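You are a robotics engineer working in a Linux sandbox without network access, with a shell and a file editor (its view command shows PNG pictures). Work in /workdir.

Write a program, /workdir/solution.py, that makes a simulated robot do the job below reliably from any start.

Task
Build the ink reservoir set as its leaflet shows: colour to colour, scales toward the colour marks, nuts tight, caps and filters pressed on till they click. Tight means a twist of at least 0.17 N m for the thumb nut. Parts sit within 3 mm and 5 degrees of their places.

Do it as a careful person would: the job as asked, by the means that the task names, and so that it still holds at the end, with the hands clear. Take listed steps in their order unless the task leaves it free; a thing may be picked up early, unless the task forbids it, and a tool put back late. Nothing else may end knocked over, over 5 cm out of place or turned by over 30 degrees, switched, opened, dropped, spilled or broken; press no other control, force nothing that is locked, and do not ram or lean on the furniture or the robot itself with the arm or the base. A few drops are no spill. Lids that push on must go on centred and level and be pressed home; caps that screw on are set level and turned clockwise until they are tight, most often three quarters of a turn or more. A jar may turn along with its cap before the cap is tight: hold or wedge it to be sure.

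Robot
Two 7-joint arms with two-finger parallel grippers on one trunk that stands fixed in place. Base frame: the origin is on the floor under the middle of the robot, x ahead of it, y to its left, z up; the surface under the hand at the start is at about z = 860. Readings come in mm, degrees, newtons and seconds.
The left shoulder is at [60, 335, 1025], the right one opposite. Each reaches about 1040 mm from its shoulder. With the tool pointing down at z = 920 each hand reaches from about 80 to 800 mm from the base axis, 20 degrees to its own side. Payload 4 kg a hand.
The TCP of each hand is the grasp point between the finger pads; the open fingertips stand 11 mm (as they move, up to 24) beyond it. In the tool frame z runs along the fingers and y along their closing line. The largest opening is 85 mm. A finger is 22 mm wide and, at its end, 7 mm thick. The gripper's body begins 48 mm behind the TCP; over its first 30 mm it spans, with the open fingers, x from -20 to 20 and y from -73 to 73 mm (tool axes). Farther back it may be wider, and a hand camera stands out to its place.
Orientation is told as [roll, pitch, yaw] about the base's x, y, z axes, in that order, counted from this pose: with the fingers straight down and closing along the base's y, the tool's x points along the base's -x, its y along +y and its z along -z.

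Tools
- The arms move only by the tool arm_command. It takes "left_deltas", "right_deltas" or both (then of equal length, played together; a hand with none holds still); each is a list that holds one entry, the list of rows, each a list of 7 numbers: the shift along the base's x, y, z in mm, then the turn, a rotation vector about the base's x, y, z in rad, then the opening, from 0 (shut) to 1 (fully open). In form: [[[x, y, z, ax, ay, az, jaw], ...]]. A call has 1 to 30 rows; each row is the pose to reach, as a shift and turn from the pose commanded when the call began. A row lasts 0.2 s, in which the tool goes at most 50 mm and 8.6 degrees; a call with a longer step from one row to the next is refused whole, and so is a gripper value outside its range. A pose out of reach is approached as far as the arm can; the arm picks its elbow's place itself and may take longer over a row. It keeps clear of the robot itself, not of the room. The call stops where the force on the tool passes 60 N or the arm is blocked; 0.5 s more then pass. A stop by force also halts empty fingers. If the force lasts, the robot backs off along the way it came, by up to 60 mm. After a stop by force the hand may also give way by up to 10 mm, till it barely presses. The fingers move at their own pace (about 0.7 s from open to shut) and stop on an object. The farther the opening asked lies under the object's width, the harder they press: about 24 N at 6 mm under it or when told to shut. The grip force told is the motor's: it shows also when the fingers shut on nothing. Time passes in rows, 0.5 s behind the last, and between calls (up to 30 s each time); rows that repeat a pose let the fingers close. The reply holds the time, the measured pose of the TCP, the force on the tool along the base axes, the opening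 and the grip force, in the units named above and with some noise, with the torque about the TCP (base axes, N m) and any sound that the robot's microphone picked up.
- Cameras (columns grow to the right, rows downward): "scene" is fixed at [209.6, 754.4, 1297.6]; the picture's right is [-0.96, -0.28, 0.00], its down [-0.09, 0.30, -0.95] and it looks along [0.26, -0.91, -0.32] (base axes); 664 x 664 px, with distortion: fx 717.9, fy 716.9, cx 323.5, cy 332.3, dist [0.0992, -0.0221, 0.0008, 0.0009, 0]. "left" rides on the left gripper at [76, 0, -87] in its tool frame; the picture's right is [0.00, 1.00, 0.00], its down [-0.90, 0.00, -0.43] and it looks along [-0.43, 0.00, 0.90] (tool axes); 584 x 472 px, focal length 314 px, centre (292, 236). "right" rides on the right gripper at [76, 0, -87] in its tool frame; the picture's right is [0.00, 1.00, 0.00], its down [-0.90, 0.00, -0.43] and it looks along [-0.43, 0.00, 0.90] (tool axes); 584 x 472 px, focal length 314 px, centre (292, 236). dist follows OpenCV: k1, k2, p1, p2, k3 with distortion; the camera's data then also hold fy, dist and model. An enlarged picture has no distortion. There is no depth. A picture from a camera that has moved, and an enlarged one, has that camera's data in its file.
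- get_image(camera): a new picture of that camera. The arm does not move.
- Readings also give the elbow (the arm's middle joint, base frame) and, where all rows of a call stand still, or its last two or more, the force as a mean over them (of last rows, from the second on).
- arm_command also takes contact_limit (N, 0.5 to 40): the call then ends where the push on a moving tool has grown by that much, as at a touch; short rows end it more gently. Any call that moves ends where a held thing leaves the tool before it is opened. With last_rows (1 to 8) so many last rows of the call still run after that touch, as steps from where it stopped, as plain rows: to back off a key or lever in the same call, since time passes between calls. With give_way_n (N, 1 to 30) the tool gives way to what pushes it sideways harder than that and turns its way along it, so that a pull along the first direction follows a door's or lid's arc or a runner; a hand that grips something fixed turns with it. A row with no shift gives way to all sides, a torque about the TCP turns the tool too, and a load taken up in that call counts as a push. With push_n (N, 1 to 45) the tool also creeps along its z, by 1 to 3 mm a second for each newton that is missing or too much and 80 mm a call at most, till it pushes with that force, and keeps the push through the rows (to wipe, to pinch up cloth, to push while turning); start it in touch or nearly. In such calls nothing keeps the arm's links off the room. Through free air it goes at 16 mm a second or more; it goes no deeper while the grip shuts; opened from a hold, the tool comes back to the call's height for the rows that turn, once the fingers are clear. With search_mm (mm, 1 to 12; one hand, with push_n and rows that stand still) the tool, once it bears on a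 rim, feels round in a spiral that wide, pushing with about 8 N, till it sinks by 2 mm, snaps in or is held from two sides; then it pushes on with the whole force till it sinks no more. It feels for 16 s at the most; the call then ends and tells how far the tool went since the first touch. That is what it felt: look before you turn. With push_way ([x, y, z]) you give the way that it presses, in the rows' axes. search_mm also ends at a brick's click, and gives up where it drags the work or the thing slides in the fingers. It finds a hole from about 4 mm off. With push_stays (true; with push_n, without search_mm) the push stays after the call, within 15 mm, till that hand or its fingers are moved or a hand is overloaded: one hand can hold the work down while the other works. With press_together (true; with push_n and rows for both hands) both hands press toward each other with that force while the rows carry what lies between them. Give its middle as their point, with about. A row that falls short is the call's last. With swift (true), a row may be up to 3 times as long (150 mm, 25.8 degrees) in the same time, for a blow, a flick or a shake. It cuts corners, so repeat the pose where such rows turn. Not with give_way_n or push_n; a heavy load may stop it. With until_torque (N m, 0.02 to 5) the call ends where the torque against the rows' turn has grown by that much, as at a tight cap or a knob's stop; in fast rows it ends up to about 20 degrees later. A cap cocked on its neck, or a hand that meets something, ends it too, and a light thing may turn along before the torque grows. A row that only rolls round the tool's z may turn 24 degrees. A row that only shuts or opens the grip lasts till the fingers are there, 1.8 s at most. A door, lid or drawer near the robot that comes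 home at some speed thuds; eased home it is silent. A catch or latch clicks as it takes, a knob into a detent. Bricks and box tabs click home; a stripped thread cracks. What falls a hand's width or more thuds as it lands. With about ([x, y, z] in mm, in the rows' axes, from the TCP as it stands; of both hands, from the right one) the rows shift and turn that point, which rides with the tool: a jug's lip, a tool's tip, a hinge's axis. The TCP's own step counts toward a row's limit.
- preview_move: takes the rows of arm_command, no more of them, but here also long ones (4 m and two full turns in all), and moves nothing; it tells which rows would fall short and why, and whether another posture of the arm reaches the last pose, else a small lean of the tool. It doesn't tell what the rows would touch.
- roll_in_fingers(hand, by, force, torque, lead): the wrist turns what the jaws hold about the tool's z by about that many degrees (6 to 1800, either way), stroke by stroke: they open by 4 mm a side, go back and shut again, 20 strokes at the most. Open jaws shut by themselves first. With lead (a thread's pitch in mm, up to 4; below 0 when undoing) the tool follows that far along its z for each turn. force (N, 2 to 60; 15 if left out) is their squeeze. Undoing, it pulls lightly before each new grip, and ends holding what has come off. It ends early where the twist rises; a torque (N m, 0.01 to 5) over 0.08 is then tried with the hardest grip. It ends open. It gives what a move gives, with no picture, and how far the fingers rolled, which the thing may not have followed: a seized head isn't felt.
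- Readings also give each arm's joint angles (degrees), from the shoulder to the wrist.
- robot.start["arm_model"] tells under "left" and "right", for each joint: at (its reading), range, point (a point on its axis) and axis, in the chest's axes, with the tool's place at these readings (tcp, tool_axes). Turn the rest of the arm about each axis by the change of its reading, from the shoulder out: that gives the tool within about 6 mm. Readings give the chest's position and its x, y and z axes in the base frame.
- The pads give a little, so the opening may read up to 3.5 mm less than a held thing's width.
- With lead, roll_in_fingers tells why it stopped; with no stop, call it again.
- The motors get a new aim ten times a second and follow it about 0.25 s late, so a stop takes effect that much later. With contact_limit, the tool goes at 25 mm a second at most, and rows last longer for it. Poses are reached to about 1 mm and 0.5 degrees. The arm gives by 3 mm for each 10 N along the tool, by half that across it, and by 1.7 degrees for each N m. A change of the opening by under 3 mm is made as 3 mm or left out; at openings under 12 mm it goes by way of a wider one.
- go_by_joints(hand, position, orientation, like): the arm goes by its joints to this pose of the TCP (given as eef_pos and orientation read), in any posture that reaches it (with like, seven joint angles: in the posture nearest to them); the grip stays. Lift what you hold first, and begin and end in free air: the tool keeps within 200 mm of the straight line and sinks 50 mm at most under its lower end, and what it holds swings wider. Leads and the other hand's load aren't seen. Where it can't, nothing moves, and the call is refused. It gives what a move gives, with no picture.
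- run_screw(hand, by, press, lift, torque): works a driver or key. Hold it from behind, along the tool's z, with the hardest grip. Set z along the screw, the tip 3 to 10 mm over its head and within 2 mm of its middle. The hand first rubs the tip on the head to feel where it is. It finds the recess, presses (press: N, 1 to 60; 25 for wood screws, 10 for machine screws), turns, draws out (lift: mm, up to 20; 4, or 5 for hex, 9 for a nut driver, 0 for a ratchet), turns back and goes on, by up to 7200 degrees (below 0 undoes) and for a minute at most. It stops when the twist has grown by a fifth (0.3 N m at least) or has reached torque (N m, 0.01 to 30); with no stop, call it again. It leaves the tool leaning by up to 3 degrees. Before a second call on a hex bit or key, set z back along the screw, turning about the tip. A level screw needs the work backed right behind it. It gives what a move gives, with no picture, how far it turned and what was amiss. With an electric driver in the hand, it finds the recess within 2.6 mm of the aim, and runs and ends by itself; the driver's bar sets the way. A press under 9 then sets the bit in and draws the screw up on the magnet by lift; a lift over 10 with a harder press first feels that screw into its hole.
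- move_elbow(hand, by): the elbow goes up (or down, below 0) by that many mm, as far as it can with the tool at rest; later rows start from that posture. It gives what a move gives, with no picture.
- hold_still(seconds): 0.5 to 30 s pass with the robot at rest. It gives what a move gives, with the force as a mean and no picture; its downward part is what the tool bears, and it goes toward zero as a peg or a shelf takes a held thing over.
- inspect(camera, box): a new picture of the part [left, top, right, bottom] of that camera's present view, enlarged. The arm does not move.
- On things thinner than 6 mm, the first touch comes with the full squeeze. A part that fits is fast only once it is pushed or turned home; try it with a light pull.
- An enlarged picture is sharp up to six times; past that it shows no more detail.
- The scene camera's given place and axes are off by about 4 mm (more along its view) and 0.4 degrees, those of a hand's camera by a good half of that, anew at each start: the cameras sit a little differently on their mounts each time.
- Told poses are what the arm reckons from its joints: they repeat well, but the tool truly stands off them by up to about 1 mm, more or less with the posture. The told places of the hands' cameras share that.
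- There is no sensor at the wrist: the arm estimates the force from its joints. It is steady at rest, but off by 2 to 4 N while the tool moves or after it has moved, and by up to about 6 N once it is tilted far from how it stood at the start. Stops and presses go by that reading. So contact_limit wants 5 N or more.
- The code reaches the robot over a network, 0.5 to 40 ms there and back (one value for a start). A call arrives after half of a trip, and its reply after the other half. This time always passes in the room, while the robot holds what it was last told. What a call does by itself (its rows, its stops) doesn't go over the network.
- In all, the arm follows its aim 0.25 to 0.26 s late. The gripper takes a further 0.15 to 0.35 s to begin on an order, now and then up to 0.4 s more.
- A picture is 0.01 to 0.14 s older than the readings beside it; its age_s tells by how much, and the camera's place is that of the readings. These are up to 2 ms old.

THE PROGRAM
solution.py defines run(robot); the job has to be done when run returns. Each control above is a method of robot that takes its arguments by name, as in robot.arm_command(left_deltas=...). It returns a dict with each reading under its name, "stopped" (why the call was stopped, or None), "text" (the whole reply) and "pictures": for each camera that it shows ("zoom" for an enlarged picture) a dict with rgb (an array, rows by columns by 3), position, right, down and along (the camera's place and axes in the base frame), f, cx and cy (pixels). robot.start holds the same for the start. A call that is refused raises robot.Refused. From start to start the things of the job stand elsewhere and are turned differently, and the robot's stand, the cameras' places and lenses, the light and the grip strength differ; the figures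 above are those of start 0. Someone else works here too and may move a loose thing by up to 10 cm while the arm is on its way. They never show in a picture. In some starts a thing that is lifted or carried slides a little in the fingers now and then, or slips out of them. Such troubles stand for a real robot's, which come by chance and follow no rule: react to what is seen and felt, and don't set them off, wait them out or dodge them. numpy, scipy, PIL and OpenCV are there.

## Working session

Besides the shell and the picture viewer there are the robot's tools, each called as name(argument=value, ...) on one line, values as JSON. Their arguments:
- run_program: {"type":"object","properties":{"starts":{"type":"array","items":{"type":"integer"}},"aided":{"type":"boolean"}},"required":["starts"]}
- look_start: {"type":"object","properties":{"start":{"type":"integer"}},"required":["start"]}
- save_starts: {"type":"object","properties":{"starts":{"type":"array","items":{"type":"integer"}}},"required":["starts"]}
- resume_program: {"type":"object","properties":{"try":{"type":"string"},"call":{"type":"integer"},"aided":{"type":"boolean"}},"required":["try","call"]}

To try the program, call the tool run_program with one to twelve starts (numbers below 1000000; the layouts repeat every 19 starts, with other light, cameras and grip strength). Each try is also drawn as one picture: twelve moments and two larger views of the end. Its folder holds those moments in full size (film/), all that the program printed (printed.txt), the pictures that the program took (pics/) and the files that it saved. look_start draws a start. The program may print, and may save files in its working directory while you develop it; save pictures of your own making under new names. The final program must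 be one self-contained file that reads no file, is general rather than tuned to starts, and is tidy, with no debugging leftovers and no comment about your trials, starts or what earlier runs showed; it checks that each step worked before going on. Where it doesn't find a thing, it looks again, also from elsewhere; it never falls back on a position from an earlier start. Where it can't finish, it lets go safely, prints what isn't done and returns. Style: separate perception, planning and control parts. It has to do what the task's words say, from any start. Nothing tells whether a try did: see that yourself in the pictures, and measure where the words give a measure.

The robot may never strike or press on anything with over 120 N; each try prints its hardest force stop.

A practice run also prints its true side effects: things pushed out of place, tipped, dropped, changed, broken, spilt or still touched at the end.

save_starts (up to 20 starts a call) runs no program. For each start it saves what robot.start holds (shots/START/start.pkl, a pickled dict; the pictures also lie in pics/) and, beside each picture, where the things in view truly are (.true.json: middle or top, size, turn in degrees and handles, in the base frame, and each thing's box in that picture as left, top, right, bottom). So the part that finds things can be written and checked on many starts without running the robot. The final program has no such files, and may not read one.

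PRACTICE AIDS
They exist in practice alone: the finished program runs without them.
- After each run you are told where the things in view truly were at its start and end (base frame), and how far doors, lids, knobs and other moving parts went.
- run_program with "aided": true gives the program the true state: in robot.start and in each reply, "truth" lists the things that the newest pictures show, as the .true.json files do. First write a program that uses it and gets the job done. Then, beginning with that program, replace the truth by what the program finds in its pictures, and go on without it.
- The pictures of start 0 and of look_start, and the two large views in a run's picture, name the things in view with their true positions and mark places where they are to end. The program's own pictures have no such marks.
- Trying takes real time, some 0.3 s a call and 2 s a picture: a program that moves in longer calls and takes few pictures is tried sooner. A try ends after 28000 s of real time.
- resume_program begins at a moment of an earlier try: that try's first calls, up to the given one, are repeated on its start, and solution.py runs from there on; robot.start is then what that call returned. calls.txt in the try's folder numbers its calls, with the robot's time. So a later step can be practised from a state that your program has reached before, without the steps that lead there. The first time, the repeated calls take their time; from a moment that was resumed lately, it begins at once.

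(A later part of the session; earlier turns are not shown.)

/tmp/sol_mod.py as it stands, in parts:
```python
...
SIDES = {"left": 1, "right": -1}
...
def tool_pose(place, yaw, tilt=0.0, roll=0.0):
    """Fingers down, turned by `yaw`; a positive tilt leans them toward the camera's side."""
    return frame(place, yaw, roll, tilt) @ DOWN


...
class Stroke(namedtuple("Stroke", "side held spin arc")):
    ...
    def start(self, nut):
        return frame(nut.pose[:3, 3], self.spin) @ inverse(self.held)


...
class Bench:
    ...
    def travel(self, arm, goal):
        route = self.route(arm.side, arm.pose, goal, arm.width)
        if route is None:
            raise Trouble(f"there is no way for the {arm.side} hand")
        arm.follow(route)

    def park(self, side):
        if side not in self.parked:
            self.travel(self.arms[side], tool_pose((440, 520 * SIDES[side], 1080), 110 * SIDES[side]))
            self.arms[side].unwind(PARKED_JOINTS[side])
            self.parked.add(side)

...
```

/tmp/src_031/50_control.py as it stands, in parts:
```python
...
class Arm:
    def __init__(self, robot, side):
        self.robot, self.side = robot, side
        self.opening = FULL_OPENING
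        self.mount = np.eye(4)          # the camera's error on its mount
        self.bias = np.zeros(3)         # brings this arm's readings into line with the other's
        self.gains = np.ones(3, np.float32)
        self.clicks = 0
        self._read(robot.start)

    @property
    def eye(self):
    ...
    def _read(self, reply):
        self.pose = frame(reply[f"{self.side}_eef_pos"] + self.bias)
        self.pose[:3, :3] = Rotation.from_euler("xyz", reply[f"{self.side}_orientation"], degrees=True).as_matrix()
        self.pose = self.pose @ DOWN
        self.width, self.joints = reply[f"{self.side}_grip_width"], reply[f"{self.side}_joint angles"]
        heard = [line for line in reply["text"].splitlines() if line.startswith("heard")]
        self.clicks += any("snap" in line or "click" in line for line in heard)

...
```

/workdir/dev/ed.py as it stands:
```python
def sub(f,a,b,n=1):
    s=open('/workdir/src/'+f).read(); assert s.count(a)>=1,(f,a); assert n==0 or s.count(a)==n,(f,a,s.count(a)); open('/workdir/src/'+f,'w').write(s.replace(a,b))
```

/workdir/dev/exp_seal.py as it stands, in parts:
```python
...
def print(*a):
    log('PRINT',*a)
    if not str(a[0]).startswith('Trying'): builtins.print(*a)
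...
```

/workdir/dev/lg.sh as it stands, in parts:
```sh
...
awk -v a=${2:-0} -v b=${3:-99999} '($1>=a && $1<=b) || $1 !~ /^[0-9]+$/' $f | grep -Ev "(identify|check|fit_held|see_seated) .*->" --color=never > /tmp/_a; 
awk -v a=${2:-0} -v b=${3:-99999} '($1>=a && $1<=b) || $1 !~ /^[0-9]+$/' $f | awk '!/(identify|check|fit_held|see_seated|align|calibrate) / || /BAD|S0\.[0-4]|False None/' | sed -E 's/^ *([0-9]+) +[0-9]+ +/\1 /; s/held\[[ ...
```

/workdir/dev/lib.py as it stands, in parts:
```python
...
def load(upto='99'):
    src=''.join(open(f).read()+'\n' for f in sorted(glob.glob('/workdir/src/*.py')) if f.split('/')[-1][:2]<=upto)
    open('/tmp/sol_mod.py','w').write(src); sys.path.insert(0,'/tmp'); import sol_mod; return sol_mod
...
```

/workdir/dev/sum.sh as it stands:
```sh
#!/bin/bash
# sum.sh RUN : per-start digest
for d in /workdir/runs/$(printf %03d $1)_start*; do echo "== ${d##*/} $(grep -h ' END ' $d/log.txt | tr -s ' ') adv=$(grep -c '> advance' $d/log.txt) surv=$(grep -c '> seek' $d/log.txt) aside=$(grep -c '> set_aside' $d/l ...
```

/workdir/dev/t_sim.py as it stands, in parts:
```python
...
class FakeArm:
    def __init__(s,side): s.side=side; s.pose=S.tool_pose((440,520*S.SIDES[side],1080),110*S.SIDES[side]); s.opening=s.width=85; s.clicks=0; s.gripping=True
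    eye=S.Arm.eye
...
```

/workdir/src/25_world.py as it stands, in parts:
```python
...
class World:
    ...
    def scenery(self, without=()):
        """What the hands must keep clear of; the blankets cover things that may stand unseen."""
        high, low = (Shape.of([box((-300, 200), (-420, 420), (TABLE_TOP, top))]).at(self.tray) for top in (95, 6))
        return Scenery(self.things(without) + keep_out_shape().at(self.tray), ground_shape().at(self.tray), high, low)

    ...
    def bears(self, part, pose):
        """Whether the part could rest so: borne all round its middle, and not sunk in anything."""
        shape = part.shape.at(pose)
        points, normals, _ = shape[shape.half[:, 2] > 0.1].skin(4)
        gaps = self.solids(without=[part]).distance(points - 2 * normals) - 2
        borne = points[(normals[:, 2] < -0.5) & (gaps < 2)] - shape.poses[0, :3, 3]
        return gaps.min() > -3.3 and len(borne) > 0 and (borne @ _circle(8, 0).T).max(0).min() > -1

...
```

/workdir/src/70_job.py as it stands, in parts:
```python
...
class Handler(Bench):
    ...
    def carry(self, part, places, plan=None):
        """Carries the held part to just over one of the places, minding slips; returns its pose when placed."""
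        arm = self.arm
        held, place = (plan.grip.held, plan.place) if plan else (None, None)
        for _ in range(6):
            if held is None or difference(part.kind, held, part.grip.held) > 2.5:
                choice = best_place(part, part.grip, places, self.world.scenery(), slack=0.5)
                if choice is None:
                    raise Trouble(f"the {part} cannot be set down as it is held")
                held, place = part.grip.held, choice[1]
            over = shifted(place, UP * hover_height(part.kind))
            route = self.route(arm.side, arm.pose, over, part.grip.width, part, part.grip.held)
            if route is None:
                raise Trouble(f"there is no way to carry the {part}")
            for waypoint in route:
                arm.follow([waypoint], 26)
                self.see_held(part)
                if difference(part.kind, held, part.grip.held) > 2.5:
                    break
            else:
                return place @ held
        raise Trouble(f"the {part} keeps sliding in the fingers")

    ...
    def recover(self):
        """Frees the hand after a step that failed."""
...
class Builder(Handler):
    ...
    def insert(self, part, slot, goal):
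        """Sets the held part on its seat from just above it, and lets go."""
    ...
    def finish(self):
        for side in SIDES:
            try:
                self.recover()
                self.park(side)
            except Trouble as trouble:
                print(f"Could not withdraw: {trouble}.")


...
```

run_program(starts=[12,15,16,17,13,6], aided=true)

```text
start 12: the program ran to its end; ended at 1569 s after 1063 calls; force stops 0; side effects: none; picture: runs/032_start12/film.png
truly, at the start (base frame, mm): port seal middle [741.0, 14.0, 865.0], turned -133.0 degrees; black reservoir middle [626.0, 26.0, 910.0], turned 153.0 degrees; port seal middle [494.0, 146.0, 871.0], turned 123.0 degrees; blue reservoir middle [526.0, 28.0, 910.0], turned 44.0 degrees; port seal middle [731.0, -447.0, 868.0], turned -36.0 degrees; pink reservoir middle [666.0, 115.0, 910.0], turned -88.0 degrees; port seal middle [452.0, -350.0, 865.0], turned 77.0 degrees; yellow reservoir middle [556.0, 115.0, 910.0], turned -84.0 degrees; strap bar middle [511.0, -150.0, 878.0], turned -90.0 degrees; thumb nut middle [740.0, -82.0, 867.0], turned 1.0 degrees; thumb nut middle [451.0, -123.0, 867.0], turned -109.0 degrees; black filler cap middle [592.0, -422.0, 873.0], turned -92.0 degrees; blue filler cap middle [572.0, -286.0, 873.0], turned 89.0 degrees; pink filler cap middle [704.0, -315.0, 873.0], turned -95.0 degrees; yellow filler cap middle [534.0, -350.0, 873.0], turned -13.0 degrees; black vent filter middle [573.0, -253.0, 876.0], turned -97.0 degrees
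truly, at the end (base frame, mm): port seal middle [654.0, -126.0, 876.0], turned -54.0 degrees; black reservoir middle [655.0, -75.0, 915.0], turned -90.0 degrees; port seal middle [654.0, -175.0, 876.0], turned 91.0 degrees; blue reservoir middle [654.0, -124.0, 915.0], turned -90.0 degrees; pink reservoir middle [655.0, -175.0, 915.0], turned -90.0 degrees; yellow reservoir middle [655.0, -224.0, 915.0], turned -90.0 degrees; strap bar middle [658.0, -149.0, 947.0], turned -90.0 degrees; thumb nut middle [658.0, -266.0, 958.0], turned 125.0 degrees; thumb nut middle [658.0, -34.0, 958.0], turned -164.0 degrees; black filler cap middle [638.0, -75.0, 950.0], turned -92.0 degrees; blue filler cap middle [637.0, -124.0, 950.0], turned 29.0 degrees; pink filler cap middle [638.0, -175.0, 950.0], turned -80.0 degrees; yellow filler cap middle [638.0, -224.0, 950.0], turned -13.0 degrees; black vent filter middle [675.0, -75.0, 962.0], turned -142.0 degrees; blue vent filter middle [674.0, -124.0, 962.0], turned 127.0 degrees; pink vent filter middle [675.0, -175.0, 962.0], turned 56.0 degrees

start 15: the program ran to its end; ended at 1508 s after 994 calls; force stops 0; side effects: none; picture: runs/032_start15/film.png
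truly, at the start (base frame, mm): port seal middle [690.0, 202.0, 865.0], turned 105.0 degrees; black reservoir middle [616.0, 135.0, 910.0], turned -96.0 degrees; port seal middle [403.0, 110.0, 865.0], turned -36.0 degrees; blue reservoir middle [484.0, 132.0, 910.0], turned -116.0 degrees; port seal middle [686.0, -242.0, 865.0], turned 115.0 degrees; pink reservoir middle [616.0, 215.0, 910.0], turned -88.0 degrees; port seal middle [681.0, -177.0, 868.0], turned -130.0 degrees; yellow reservoir middle [506.0, 215.0, 910.0], turned -84.0 degrees; strap bar middle [461.0, -50.0, 878.0], turned -90.0 degrees; thumb nut middle [655.0, -346.0, 873.0], turned -138.0 degrees; thumb nut middle [459.0, -221.0, 873.0], turned -42.0 degrees; black filler cap middle [512.0, 19.0, 873.0], turned 130.0 degrees; blue filler cap middle [565.0, -230.0, 873.0], turned 124.0 degrees; pink filler cap middle [609.0, -306.0, 873.0], turned -102.0 degrees; yellow filler cap middle [534.0, -333.0, 873.0], turned 28.0 degrees; black vent filter middle [678.0, -99.0, 870.0], turned -141.0 degrees
truly, at the end (base frame, mm): black reservoir middle [604.0, 26.0, 915.0], turned -90.0 degrees; blue reservoir middle [604.0, -25.0, 915.0], turned -90.0 degrees; pink reservoir middle [604.0, -74.0, 915.0], turned -90.0 degrees; yellow reservoir middle [603.0, -126.0, 915.0], turned -90.0 degrees; strap bar middle [608.0, -50.0, 947.0], turned -90.0 degrees; thumb nut middle [607.0, -166.0, 958.0], turned -147.0 degrees; thumb nut middle [608.0, 66.0, 958.0], turned -68.0 degrees; black filler cap middle [588.0, 26.0, 950.0], turned 131.0 degrees; blue filler cap middle [588.0, -25.0, 950.0], turned 108.0 degrees; pink filler cap middle [587.0, -75.0, 950.0], turned -72.0 degrees; yellow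 filler cap middle [587.0, -125.0, 950.0], turned 103.0 degrees; black vent filter middle [624.0, 26.0, 962.0], turned -127.0 degrees; blue vent filter middle [624.0, -25.0, 962.0], turned 146.0 degrees; pink vent filter middle [624.0, -74.0, 962.0], turned 126.0 degrees; yellow vent filter middle [623.0, -126.0, 962.0], turned -119.0 degrees; folded teal t-shirt middle [561.0, -495.0, 891.0], turned -89.0 degrees

start 16: the program ran to its end; ended at 1626 s after 1088 calls; force stops 0; side effects: none; picture: runs/032_start16/film.png
truly, at the start (base frame, mm): port seal middle [719.0, -296.0, 871.0], turned 22.0 degrees; black reservoir middle [716.0, 85.0, 910.0], turned -96.0 degrees; port seal middle [618.0, -75.0, 871.0], turned -90.0 degrees; blue reservoir middle [630.0, 78.0, 910.0], turned 98.0 degrees; port seal middle [597.0, -181.0, 871.0], turned 6.0 degrees; pink reservoir middle [716.0, 165.0, 910.0], turned -88.0 degrees; port seal middle [637.0, -189.0, 871.0], turned 158.0 degrees; yellow reservoir middle [613.0, 139.0, 910.0], turned -98.0 degrees; strap bar middle [561.0, -100.0, 878.0], turned -90.0 degrees; thumb nut middle [717.0, -365.0, 873.0], turned 178.0 degrees; thumb nut middle [506.0, -121.0, 867.0], turned 140.0 degrees; black filler cap middle [580.0, -376.0, 873.0], turned -10.0 degrees; blue filler cap middle [620.0, -335.0, 873.0], turned 155.0 degrees; pink filler cap middle [629.0, -143.0, 873.0], turned 147.0 degrees; yellow filler cap middle [665.0, -380.0, 873.0], turned -64.0 degrees; black vent filter middle [782.0, -324.0, 870.0], turned 149.0 degrees
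truly, at the end (base frame, mm): pink reservoir middle [705.0, -124.0, 915.0], turned -90.0 degrees; yellow reservoir middle [705.0, -174.0, 915.0], turned -90.0 degrees; strap bar middle [709.0, -100.0, 947.0], turned -90.0 degrees; thumb nut middle [708.0, -215.0, 958.0], turned 150.0 degrees; thumb nut middle [708.0, 17.0, 958.0], turned 80.0 degrees; yellow filler cap middle [688.0, -174.0, 950.0], turned -4.0 degrees; pink vent filter middle [725.0, -124.0, 962.0], turned -56.0 degrees; yellow vent filter middle [725.0, -174.0, 962.0], turned 20.0 degrees; folded teal t-shirt middle [661.0, -544.0, 891.0], turned -89.0 degrees; folded teal t-shirt middle [671.0, -540.0, 870.0], turned -91.0 degrees; teal t-shirt middle [658.0, 330.0, 882.0], its own corners (two of the hem, then the upper outer ends) [[607.0, 307.0, 863.0], [662.0, 336.0, 862.0], [690.0, 268.0, 861.0], [614.0, 445.0, 861.0]], the middle of its top edge [703.0, 365.0, 862.0], 22% lying open

start 17: the program ran to its end; ended at 1807 s after 1148 calls; force stops 0; side effects: none; picture: runs/032_start17/film.png
truly, at the start (base frame, mm): port seal middle [438.0, 141.0, 871.0], turned 179.0 degrees; black reservoir middle [616.0, 135.0, 910.0], turned -96.0 degrees; port seal middle [409.0, 84.0, 865.0], turned -39.0 degrees; blue reservoir middle [506.0, 135.0, 910.0], turned -92.0 degrees; port seal middle [521.0, 52.0, 871.0], turned 7.0 degrees; pink reservoir middle [635.0, 221.0, 910.0], turned -96.0 degrees; port seal middle [436.0, -252.0, 871.0], turned -107.0 degrees; yellow reservoir middle [506.0, 215.0, 910.0], turned -84.0 degrees; strap bar middle [461.0, -50.0, 878.0], turned -90.0 degrees; thumb nut middle [689.0, -333.0, 867.0], turned -19.0 degrees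; thumb nut middle [452.0, -342.0, 873.0], turned -150.0 degrees; black filler cap middle [378.0, -20.0, 867.0], turned 94.0 degrees; blue filler cap middle [687.0, -281.0, 867.0], turned 47.0 degrees; pink filler cap middle [688.0, -96.0, 867.0], turned -111.0 degrees; yellow filler cap middle [653.0, -221.0, 873.0], turned -154.0 degrees; black vent filter middle [499.0, -164.0, 876.0], turned -112.0 degrees
truly, at the end (base frame, mm): black reservoir middle [605.0, 25.0, 915.0], turned -90.0 degrees; blue reservoir middle [605.0, -25.0, 915.0], turned -90.0 degrees; pink reservoir middle [605.0, -75.0, 915.0], turned -90.0 degrees; yellow reservoir middle [605.0, -124.0, 915.0], turned -90.0 degrees; strap bar middle [608.0, -51.0, 947.0], turned -90.0 degrees; thumb nut middle [608.0, 66.0, 958.0], turned -55.0 degrees; thumb nut middle [608.0, -166.0, 958.0], turned 143.0 degrees; black filler cap middle [588.0, 25.0, 950.0], turned -25.0 degrees; blue filler cap middle [588.0, -25.0, 950.0], turned -134.0 degrees; pink filler cap middle [588.0, -75.0, 950.0], turned -111.0 degrees; yellow filler cap middle [588.0, -124.0, 950.0], turned -136.0 degrees; black vent filter middle [625.0, 25.0, 962.0], turned -112.0 degrees; blue vent filter middle [625.0, -25.0, 962.0], turned -129.0 degrees; pink vent filter middle [625.0, -75.0, 962.0], turned 43.0 degrees; yellow vent filter middle [625.0, -124.0, 962.0], turned 152.0 degrees; folded teal t-shirt middle [561.0, -494.0, 891.0], turned -89.0 degrees

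start 13: the program ran to its end; ended at 1571 s after 1005 calls; force stops 0; side effects: none; picture: runs/032_start13/film.png
truly, at the start (base frame, mm): black reservoir middle [666.0, 85.0, 910.0], turned -96.0 degrees; port seal middle [549.0, 25.0, 871.0], turned 119.0 degrees; blue reservoir middle [556.0, 85.0, 910.0], turned -92.0 degrees; port seal middle [514.0, -304.0, 871.0], turned -75.0 degrees; pink reservoir middle [666.0, 165.0, 910.0], turned -88.0 degrees; port seal middle [487.0, -362.0, 871.0], turned -104.0 degrees; yellow reservoir middle [517.0, 161.0, 910.0], turned -61.0 degrees; strap bar middle [511.0, -100.0, 878.0], turned -90.0 degrees; thumb nut middle [631.0, -371.0, 873.0], turned -30.0 degrees; thumb nut middle [554.0, -382.0, 873.0], turned -36.0 degrees; black filler cap middle [700.0, -301.0, 873.0], turned 178.0 degrees; blue filler cap middle [569.0, -33.0, 873.0], turned 2.0 degrees; pink filler cap middle [735.0, -232.0, 867.0], turned -123.0 degrees; yellow filler cap middle [701.0, -394.0, 873.0], turned 20.0 degrees; black vent filter middle [465.0, -272.0, 870.0], turned -134.0 degrees; blue vent filter middle [454.0, -135.0, 870.0], turned 101.0 degrees
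truly, at the end (base frame, mm): black reservoir middle [655.0, -24.0, 915.0], turned -90.0 degrees; blue reservoir middle [654.0, -74.0, 915.0], turned -90.0 degrees; pink reservoir middle [655.0, -124.0, 915.0], turned -90.0 degrees; yellow reservoir middle [654.0, -174.0, 915.0], turned -89.0 degrees; strap bar middle [659.0, -100.0, 947.0], turned -90.0 degrees; thumb nut middle [658.0, 17.0, 958.0], turned -43.0 degrees; thumb nut middle [658.0, -215.0, 958.0], turned -95.0 degrees; black filler cap middle [638.0, -24.0, 950.0], turned 178.0 degrees; blue filler cap middle [638.0, -74.0, 950.0], turned 3.0 degrees; pink filler cap middle [638.0, -124.0, 950.0], turned 57.0 degrees; yellow filler cap middle [637.0, -174.0, 950.0], turned 20.0 degrees; black vent filter middle [675.0, -24.0, 962.0], turned -121.0 degrees; blue vent filter middle [674.0, -74.0, 962.0], turned 102.0 degrees; pink vent filter middle [675.0, -124.0, 962.0], turned -20.0 degrees; yellow vent filter middle [674.0, -174.0, 962.0], turned -93.0 degrees; folded teal t-shirt middle [611.0, -544.0, 891.0], turned -89.0 degrees

start 6: the program ran to its end; ended at 1425 s after 966 calls; force stops 0; side effects: none; picture: runs/032_start6/film.png
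truly, at the start (base frame, mm): port seal middle [409.0, -133.0, 865.0], turned 78.0 degrees; black reservoir middle [616.0, 135.0, 910.0], turned -96.0 degrees; port seal middle [688.0, 37.0, 865.0], turned -152.0 degrees; blue reservoir middle [489.0, 148.0, 910.0], turned -74.0 degrees; port seal middle [561.0, 172.0, 871.0], turned 17.0 degrees; pink reservoir middle [632.0, 209.0, 910.0], turned -43.0 degrees; port seal middle [637.0, -337.0, 871.0], turned -105.0 degrees; yellow reservoir middle [399.0, 198.0, 904.0], turned 177.0 degrees; strap bar middle [461.0, -50.0, 878.0], turned -90.0 degrees; thumb nut middle [555.0, -325.0, 873.0], turned 26.0 degrees; thumb nut middle [595.0, -227.0, 873.0], turned 61.0 degrees; black filler cap middle [499.0, 40.0, 873.0], turned -1.0 degrees; blue filler cap middle [520.0, -176.0, 873.0], turned -44.0 degrees; pink filler cap middle [450.0, -332.0, 873.0], turned 110.0 degrees; yellow filler cap middle [687.0, -158.0, 867.0], turned 1.0 degrees; black vent filter middle [443.0, -295.0, 876.0], turned -21.0 degrees
truly, at the end (base frame, mm): black reservoir middle [605.0, 26.0, 915.0], turned -90.0 degrees; blue reservoir middle [604.0, -24.0, 915.0], turned -90.0 degrees; pink reservoir middle [604.0, -74.0, 915.0], turned -90.0 degrees; yellow reservoir middle [604.0, -124.0, 915.0], turned -90.0 degrees; strap bar middle [608.0, -49.0, 947.0], turned 90.0 degrees; thumb nut middle [608.0, -165.0, 958.0], turned -15.0 degrees; thumb nut middle [608.0, 67.0, 958.0], turned 4.0 degrees; black filler cap middle [588.0, 26.0, 950.0], turned -1.0 degrees; blue filler cap middle [588.0, -24.0, 950.0], turned -30.0 degrees; pink filler cap middle [588.0, -74.0, 950.0], turned 156.0 degrees; yellow filler cap middle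 [588.0, -124.0, 950.0], turned 1.0 degrees; black vent filter middle [625.0, 26.0, 962.0], turned -21.0 degrees; blue vent filter middle [624.0, -24.0, 962.0], turned 90.0 degrees; pink vent filter middle [624.0, -74.0, 962.0], turned 102.0 degrees; yellow vent filter middle [624.0, -124.0, 962.0], turned 114.0 degrees; folded teal t-shirt middle [561.0, -494.0, 891.0], turned -89.0 degrees
```

```bash
cd /workdir; dev/sum.sh 32 7
```

```text
== 032_start12 1063 1570 END real 1620 s adv=24 surv=0 aside=1 press=0
      2 STOP stopped in row 5 (right hand): it sank and bears again, or is held from two sides
      1 PRINT Trying again: the strap bar cannot be set down as it is held.
      1 PRINT Trying again: the port seal cannot be set down as it is held.
== 032_start13 1005 1571 END real 1639 s adv=20 surv=0 aside=2 press=0
      1 STOP stopped in row 5 (right hand): it sank and bears again, or is held from two sides
== 032_start15  994 1508 END real 1545 s adv=23 surv=1 aside=4 press=0
      4 STOP stopped in row 5 (right hand): it sank and bears again, or is held from two sides
      1 PRINT Trying again: there is no way to take the port seal.
      1 PRINT Trying again: the port seal cannot be set down as it is held.
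== 032_start16 1088 1626 END real 1625 s adv=21 surv=0 aside=3 press=0
      2 STOP stopped in row 5 (right hand): it sank and bears again, or is held from two sides
== 032_start17 1148 1807 END real 1864 s adv=24 surv=0 aside=3 press=0
      1 STOP stopped in row 5 (right hand): it sank and bears again, or is held from two sides
      1 PRINT Trying again: the strap bar cannot be set down as it is held.
== 032_start6  966 1425 END real 1514 s adv=19 surv=0 aside=1 press=0
      1 STOP stopped in row 5 (right hand): it sank and bears again, or is held from two sides
```

```bash
cd /workdir; for r in 12 15 17; do echo == $r; grep -B7 "cannot be set down" runs/032_start$r/log.txt | grep -v "check\|identify" | sed -E 's/^ *([0-9]+) +[0-9]+ +/\1 /' | cut -c1-165; done; echo; for r in 12 13 15 16 17 6; do grep -c "heard: snap" runs/032_start$r/log.txt; done | tr '\n' ' '; grep -h -B3 "it sank" runs/032_start1[256]/log.txt | grep "align\|lower" | sed -E 's/^ *([0-9]+) +[0-9]+ +/\1 /' | cut -c1-90
```

```text
== 12
189 plan port seal -> T16.2 right held[-9.0, 0.0, 28.6]^35.0 pick[730, -446, 893, -180, 15, 0] place[653, -215, 900, -270, 35, 0]  (7.4s)
198 lower 891.7 10 -> 0.6 at[730.4, -446.8, 892.3]^15.0 w26.4 F-2.0 T0.18 
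201 fit_held port seal -> S0.52 [-9.2, -0.4, 28.5]^35.0 err[-0.4, 1.1, -0.9] tilt20 w15.7 #82 
203 fit_held port seal -> S0.69 [-9.2, -0.3, 28.5]^35.0 err[-1.4, 0.7, -0.8] tilt15 w15.1 #83 
205 fit_held port seal -> S0.74 [-8.3, 1.7, 29.0]^31.7 err[-1.4, 1.2, -1.4] tilt5 w15.1 #84 
207 fit_held port seal -> S0.74 [-7.0, 1.6, 27.1]^31.7 err[-1.2, 0.9, 0.9] tilt5 w15.1 #85 
207 PRINT Trying again: the port seal cannot be set down as it is held.
--
427 plan strap bar -> T4.0 right held[-0.0, -0.0, 27.8]^0.0 pick[511, -144, 899, -270, 0, 0] place[658, -149, 971, -270, 0, 0]  
433 > advance strap bar [0]
433 plan strap bar -> T4.0 right held[0.0, 0.0, 27.8]^0.0 pick[510, -149, 902, -90, 0, 0] place[658, -149, 971, -90, 0, 0]  
444 lower 901.7 10 -> -0.9 at[511.1, -148.6, 900.8]^0.5 w24.9 F-0.5 T0.07 
447 fit_held strap bar -> S0.52 [6.0, -0.4, 27.8]^0.5 err[-0.3, 7.2, -0.7] tilt0 BAD w15.9 #156 
447 PRINT Trying again: the strap bar cannot be set down as it is held.
== 15
99 lower 887.6 10 -> -0.6 at[692.1, 202.5, 887.0]^0.1 w26.8 F0.5 T0.18 
102 fit_held port seal -> S0.82 [1.7, 1.1, 27.5]^0.1 err[1.1, 1.2, -1.6] tilt3 w15.7 #52 
104 fit_held port seal -> S0.86 [1.7, 1.2, 26.8]^0.2 err[0.2, 1.2, -0.5] tilt3 w15.7 #53 
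106 fit_held port seal -> S0.63 [1.7, 0.7, 25.9]^0.3 err[-0.6, 0.8, 0.5] tilt3 w15.7 #54 
108 fit_held port seal -> S0.74 [1.7, 0.6, 24.8]^0.3 err[-1.4, 0.9, 1.1] tilt3 w15.7 #55 
108 PRINT Trying again: the port seal cannot be set down as it is held.
== 17
460 plan strap bar -> T2.9 right held[-0.0, -0.0, 26.8]^0.0 pick[460, -45, 898, -270, 0, 0] place[608, -52, 970, -270, 0, 0]  
470 lower 897.8 10 -> -0.2 at[460.2, -44.7, 897.6]^0.3 w24.8 F-0.6 T0.12 
473 fit_held strap bar -> S0.52 [-0.1, 0.2, 26.8]^1.4 err[-0.1, 5.3, -3.1] tilt0 BAD w16.1 #200 
475 fit_held strap bar -> S0.53 [-0.1, 0.3, 27.0]^1.3 err[-0.3, 4.9, -3.2] tilt0 BAD w16.1 #201 
477 fit_held strap bar -> S0.59 [-0.1, 0.5, 25.6]^1.9 err[-0.9, 5.6, -1.6] tilt1 BAD w16.1 #202 
479 fit_held strap bar -> S0.54 [0.0, 0.6, 24.3]^2.9 err[-0.4, 5.2, -0.8] tilt1 BAD w16.1 #203 
479 PRINT Trying again: the strap bar cannot be set down as it is held.

8 8 8 8 8 8 151 align port seal blue -> [0.6, -0.2, 0.1]^0.0  
155 lower 902.1 10 -> 3.7 at[653.2, -131.0, 905.8]^31.4 w15.7 F6.4 T0.24 
861 align blue filler cap blue -> [0.1, -0.9, 0.0]^0.0  
865 lower 968.1 10 -> 3.6 at[636.4, -125.2, 971.7]^0.3 w20.9 F6.0 T0.05 
201 align port seal pink -> [-0.7, -0.1, -0.1]^0.0  
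205 lower 900.8 10 -> 3.6 at[603.4, -75.5, 904.4]^10.0 w14.8 F6.6 T-0.24 
924 align blue vent filter blue -> [1.0, -0.1, 0.0]^0.0  
928 lower 982.2 10 -> 6.2 at[619.3, -25.5, 988.4]^10.4 w17.6 F6.8 T0.13 
954 align pink vent filter pink -> [1.3, -0.4, 0.0]^0.0  
957 lower 982.8 10 -> 8.0 at[624.0, -76.5, 990.8]^0.7 w17.6 F1.1 T0.0 (3.0s)
983 align yellow vent filter yellow -> [1.3, 1.7, 0.0]^0.0  
987 lower 983.3 10 -> 5.8 at[622.2, -126.2, 989.1]^10.0 w17.6 F7.8 T-0.04 
141 align port seal black -> [-0.5, -1.2, -0.0]^0.0  
145 lower 900.2 10 -> 6.4 at[705.4, -26.7, 906.6]^9.9 w15.0 F5.9 T0.09 
173 align port seal blue -> [0.1, -1.3, 0.0]^0.0  
178 lower 898.7 10 -> 7.4 at[704.6, -77.9, 906.1]^10.0 w14.3 F6.0 T0.11 (4.0s)
```

View /workdir/runs/032_start16/film.png

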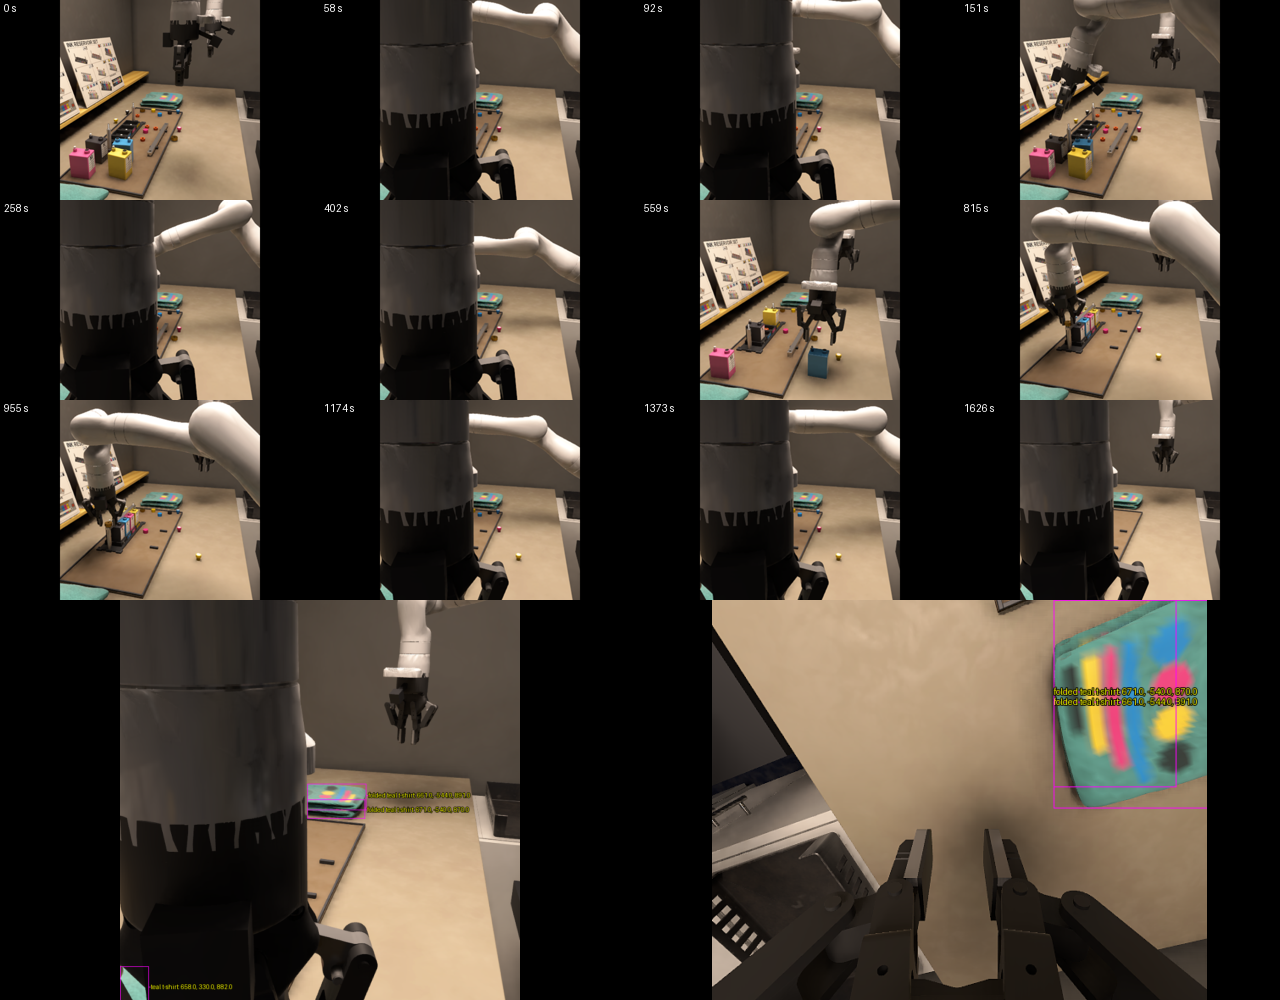

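```bash
cd /workdir; python3 - <<'EOF'
import sys,re; sys.path.insert(0,'dev')
from ed import sub
sub('25_world.py','gaps.min() > -3.3','gaps.min() > -2.5')
sub('70_job.py','self.world.scenery(), slack=0.5)','self.world.scenery(), slack=1.2)')
sub('70_job.py','''        for side in SIDES:
            try:
                self.recover()
                self.park(side)
''','''        """Lets go of whatever is held and takes the hands back to where they began."""
        self.recover()
        for arm in sorted(self.arms.values(), key=lambda arm: arm is not self.arm):
            try:
                self.travel(arm, arm.home)
''')
sub('50_control.py','''        self._read(robot.start)
''','''        self._read(robot.start)
        self.home = self.pose
''')
EOF
python3 - <<'EOF'
import sys; sys.path.insert(0,'/workdir/dev')
from lib import *
for n in range(19):
    s=pickle.load(open('/workdir/shots/%d/start.pkl'%n,'rb')); print(np.round(s['left_eef_pos']),np.round(s['right_eef_pos']),np.round(s['left_orientation'])[2],end=' | ')
EOF
sed -i 's/s.opening=s.width=85; s.clicks=0/s.opening=s.width=85; s.home=S.tool_pose((430,170*S.SIDES[side],1130),0); s.clicks=0/' dev/t_sim.py; dev/mk.sh hook
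```

```text
[ 433.  155. 1125.] [ 413. -202. 1144.] 0.0 | [ 432.  156. 1128.] [ 399. -229. 1137.] 0.0 | [ 372.   59. 1186.] [ 310. -214. 1208.] 0.0 | [ 445.  114. 1108.] [ 406. -216. 1117.] 0.0 | [ 450.   92. 1087.] [ 382. -256. 1156.] 0.0 | [ 348.  144. 1209.] [ 384. -252. 1124.] 0.0 | [ 362.  101. 1155.] [ 408. -212. 1127.] 0.0 | [ 365.   90. 1161.] [ 361. -284. 1201.] 0.0 | [ 460.    7. 1156.] [ 355. -292. 1203.] 0.0 | [ 441.  129. 1122.] [ 397. -233. 1127.] -0.0 | [ 542.   36. 1087.] [ 369. -275. 1139.] -0.0 | [ 368.   78. 1171.] [ 399. -229. 1123.] 0.0 | [ 456.   59. 1162.] [ 341. -307. 1174.] 0.0 | [ 448.  102. 1087.] [ 388. -247. 1128.] 0.0 | [ 370.   67. 1164.] [ 390. -244. 1179.] 0.0 | [ 370.   67. 1175.] [ 394. -239. 1116.] -0.0 | [ 457.   49. 1144.] [ 412. -473. 1152.] 0.0 | [ 355.  124. 1194.] [ 396. -233. 1126.] 0.0 | [ 338.  166. 1176.] [ 420. -186. 1140.] 0.0 | 
```

```bash
cd /workdir; python3 - <<'EOF'
import sys,re; sys.path.insert(0,'dev')
from ed import sub
sub('50_control.py','''        self.home = self.pose
''','')
sub('70_job.py','self.travel(arm, arm.home)','self.travel(arm, tool_pose((410, 230 * SIDES[arm.side], 1150), 0))')
sub('70_job.py','takes the hands back to where they began','draws the hands back from the set')
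EOF
dev/mk.sh hook
```

```text
(no output)
```

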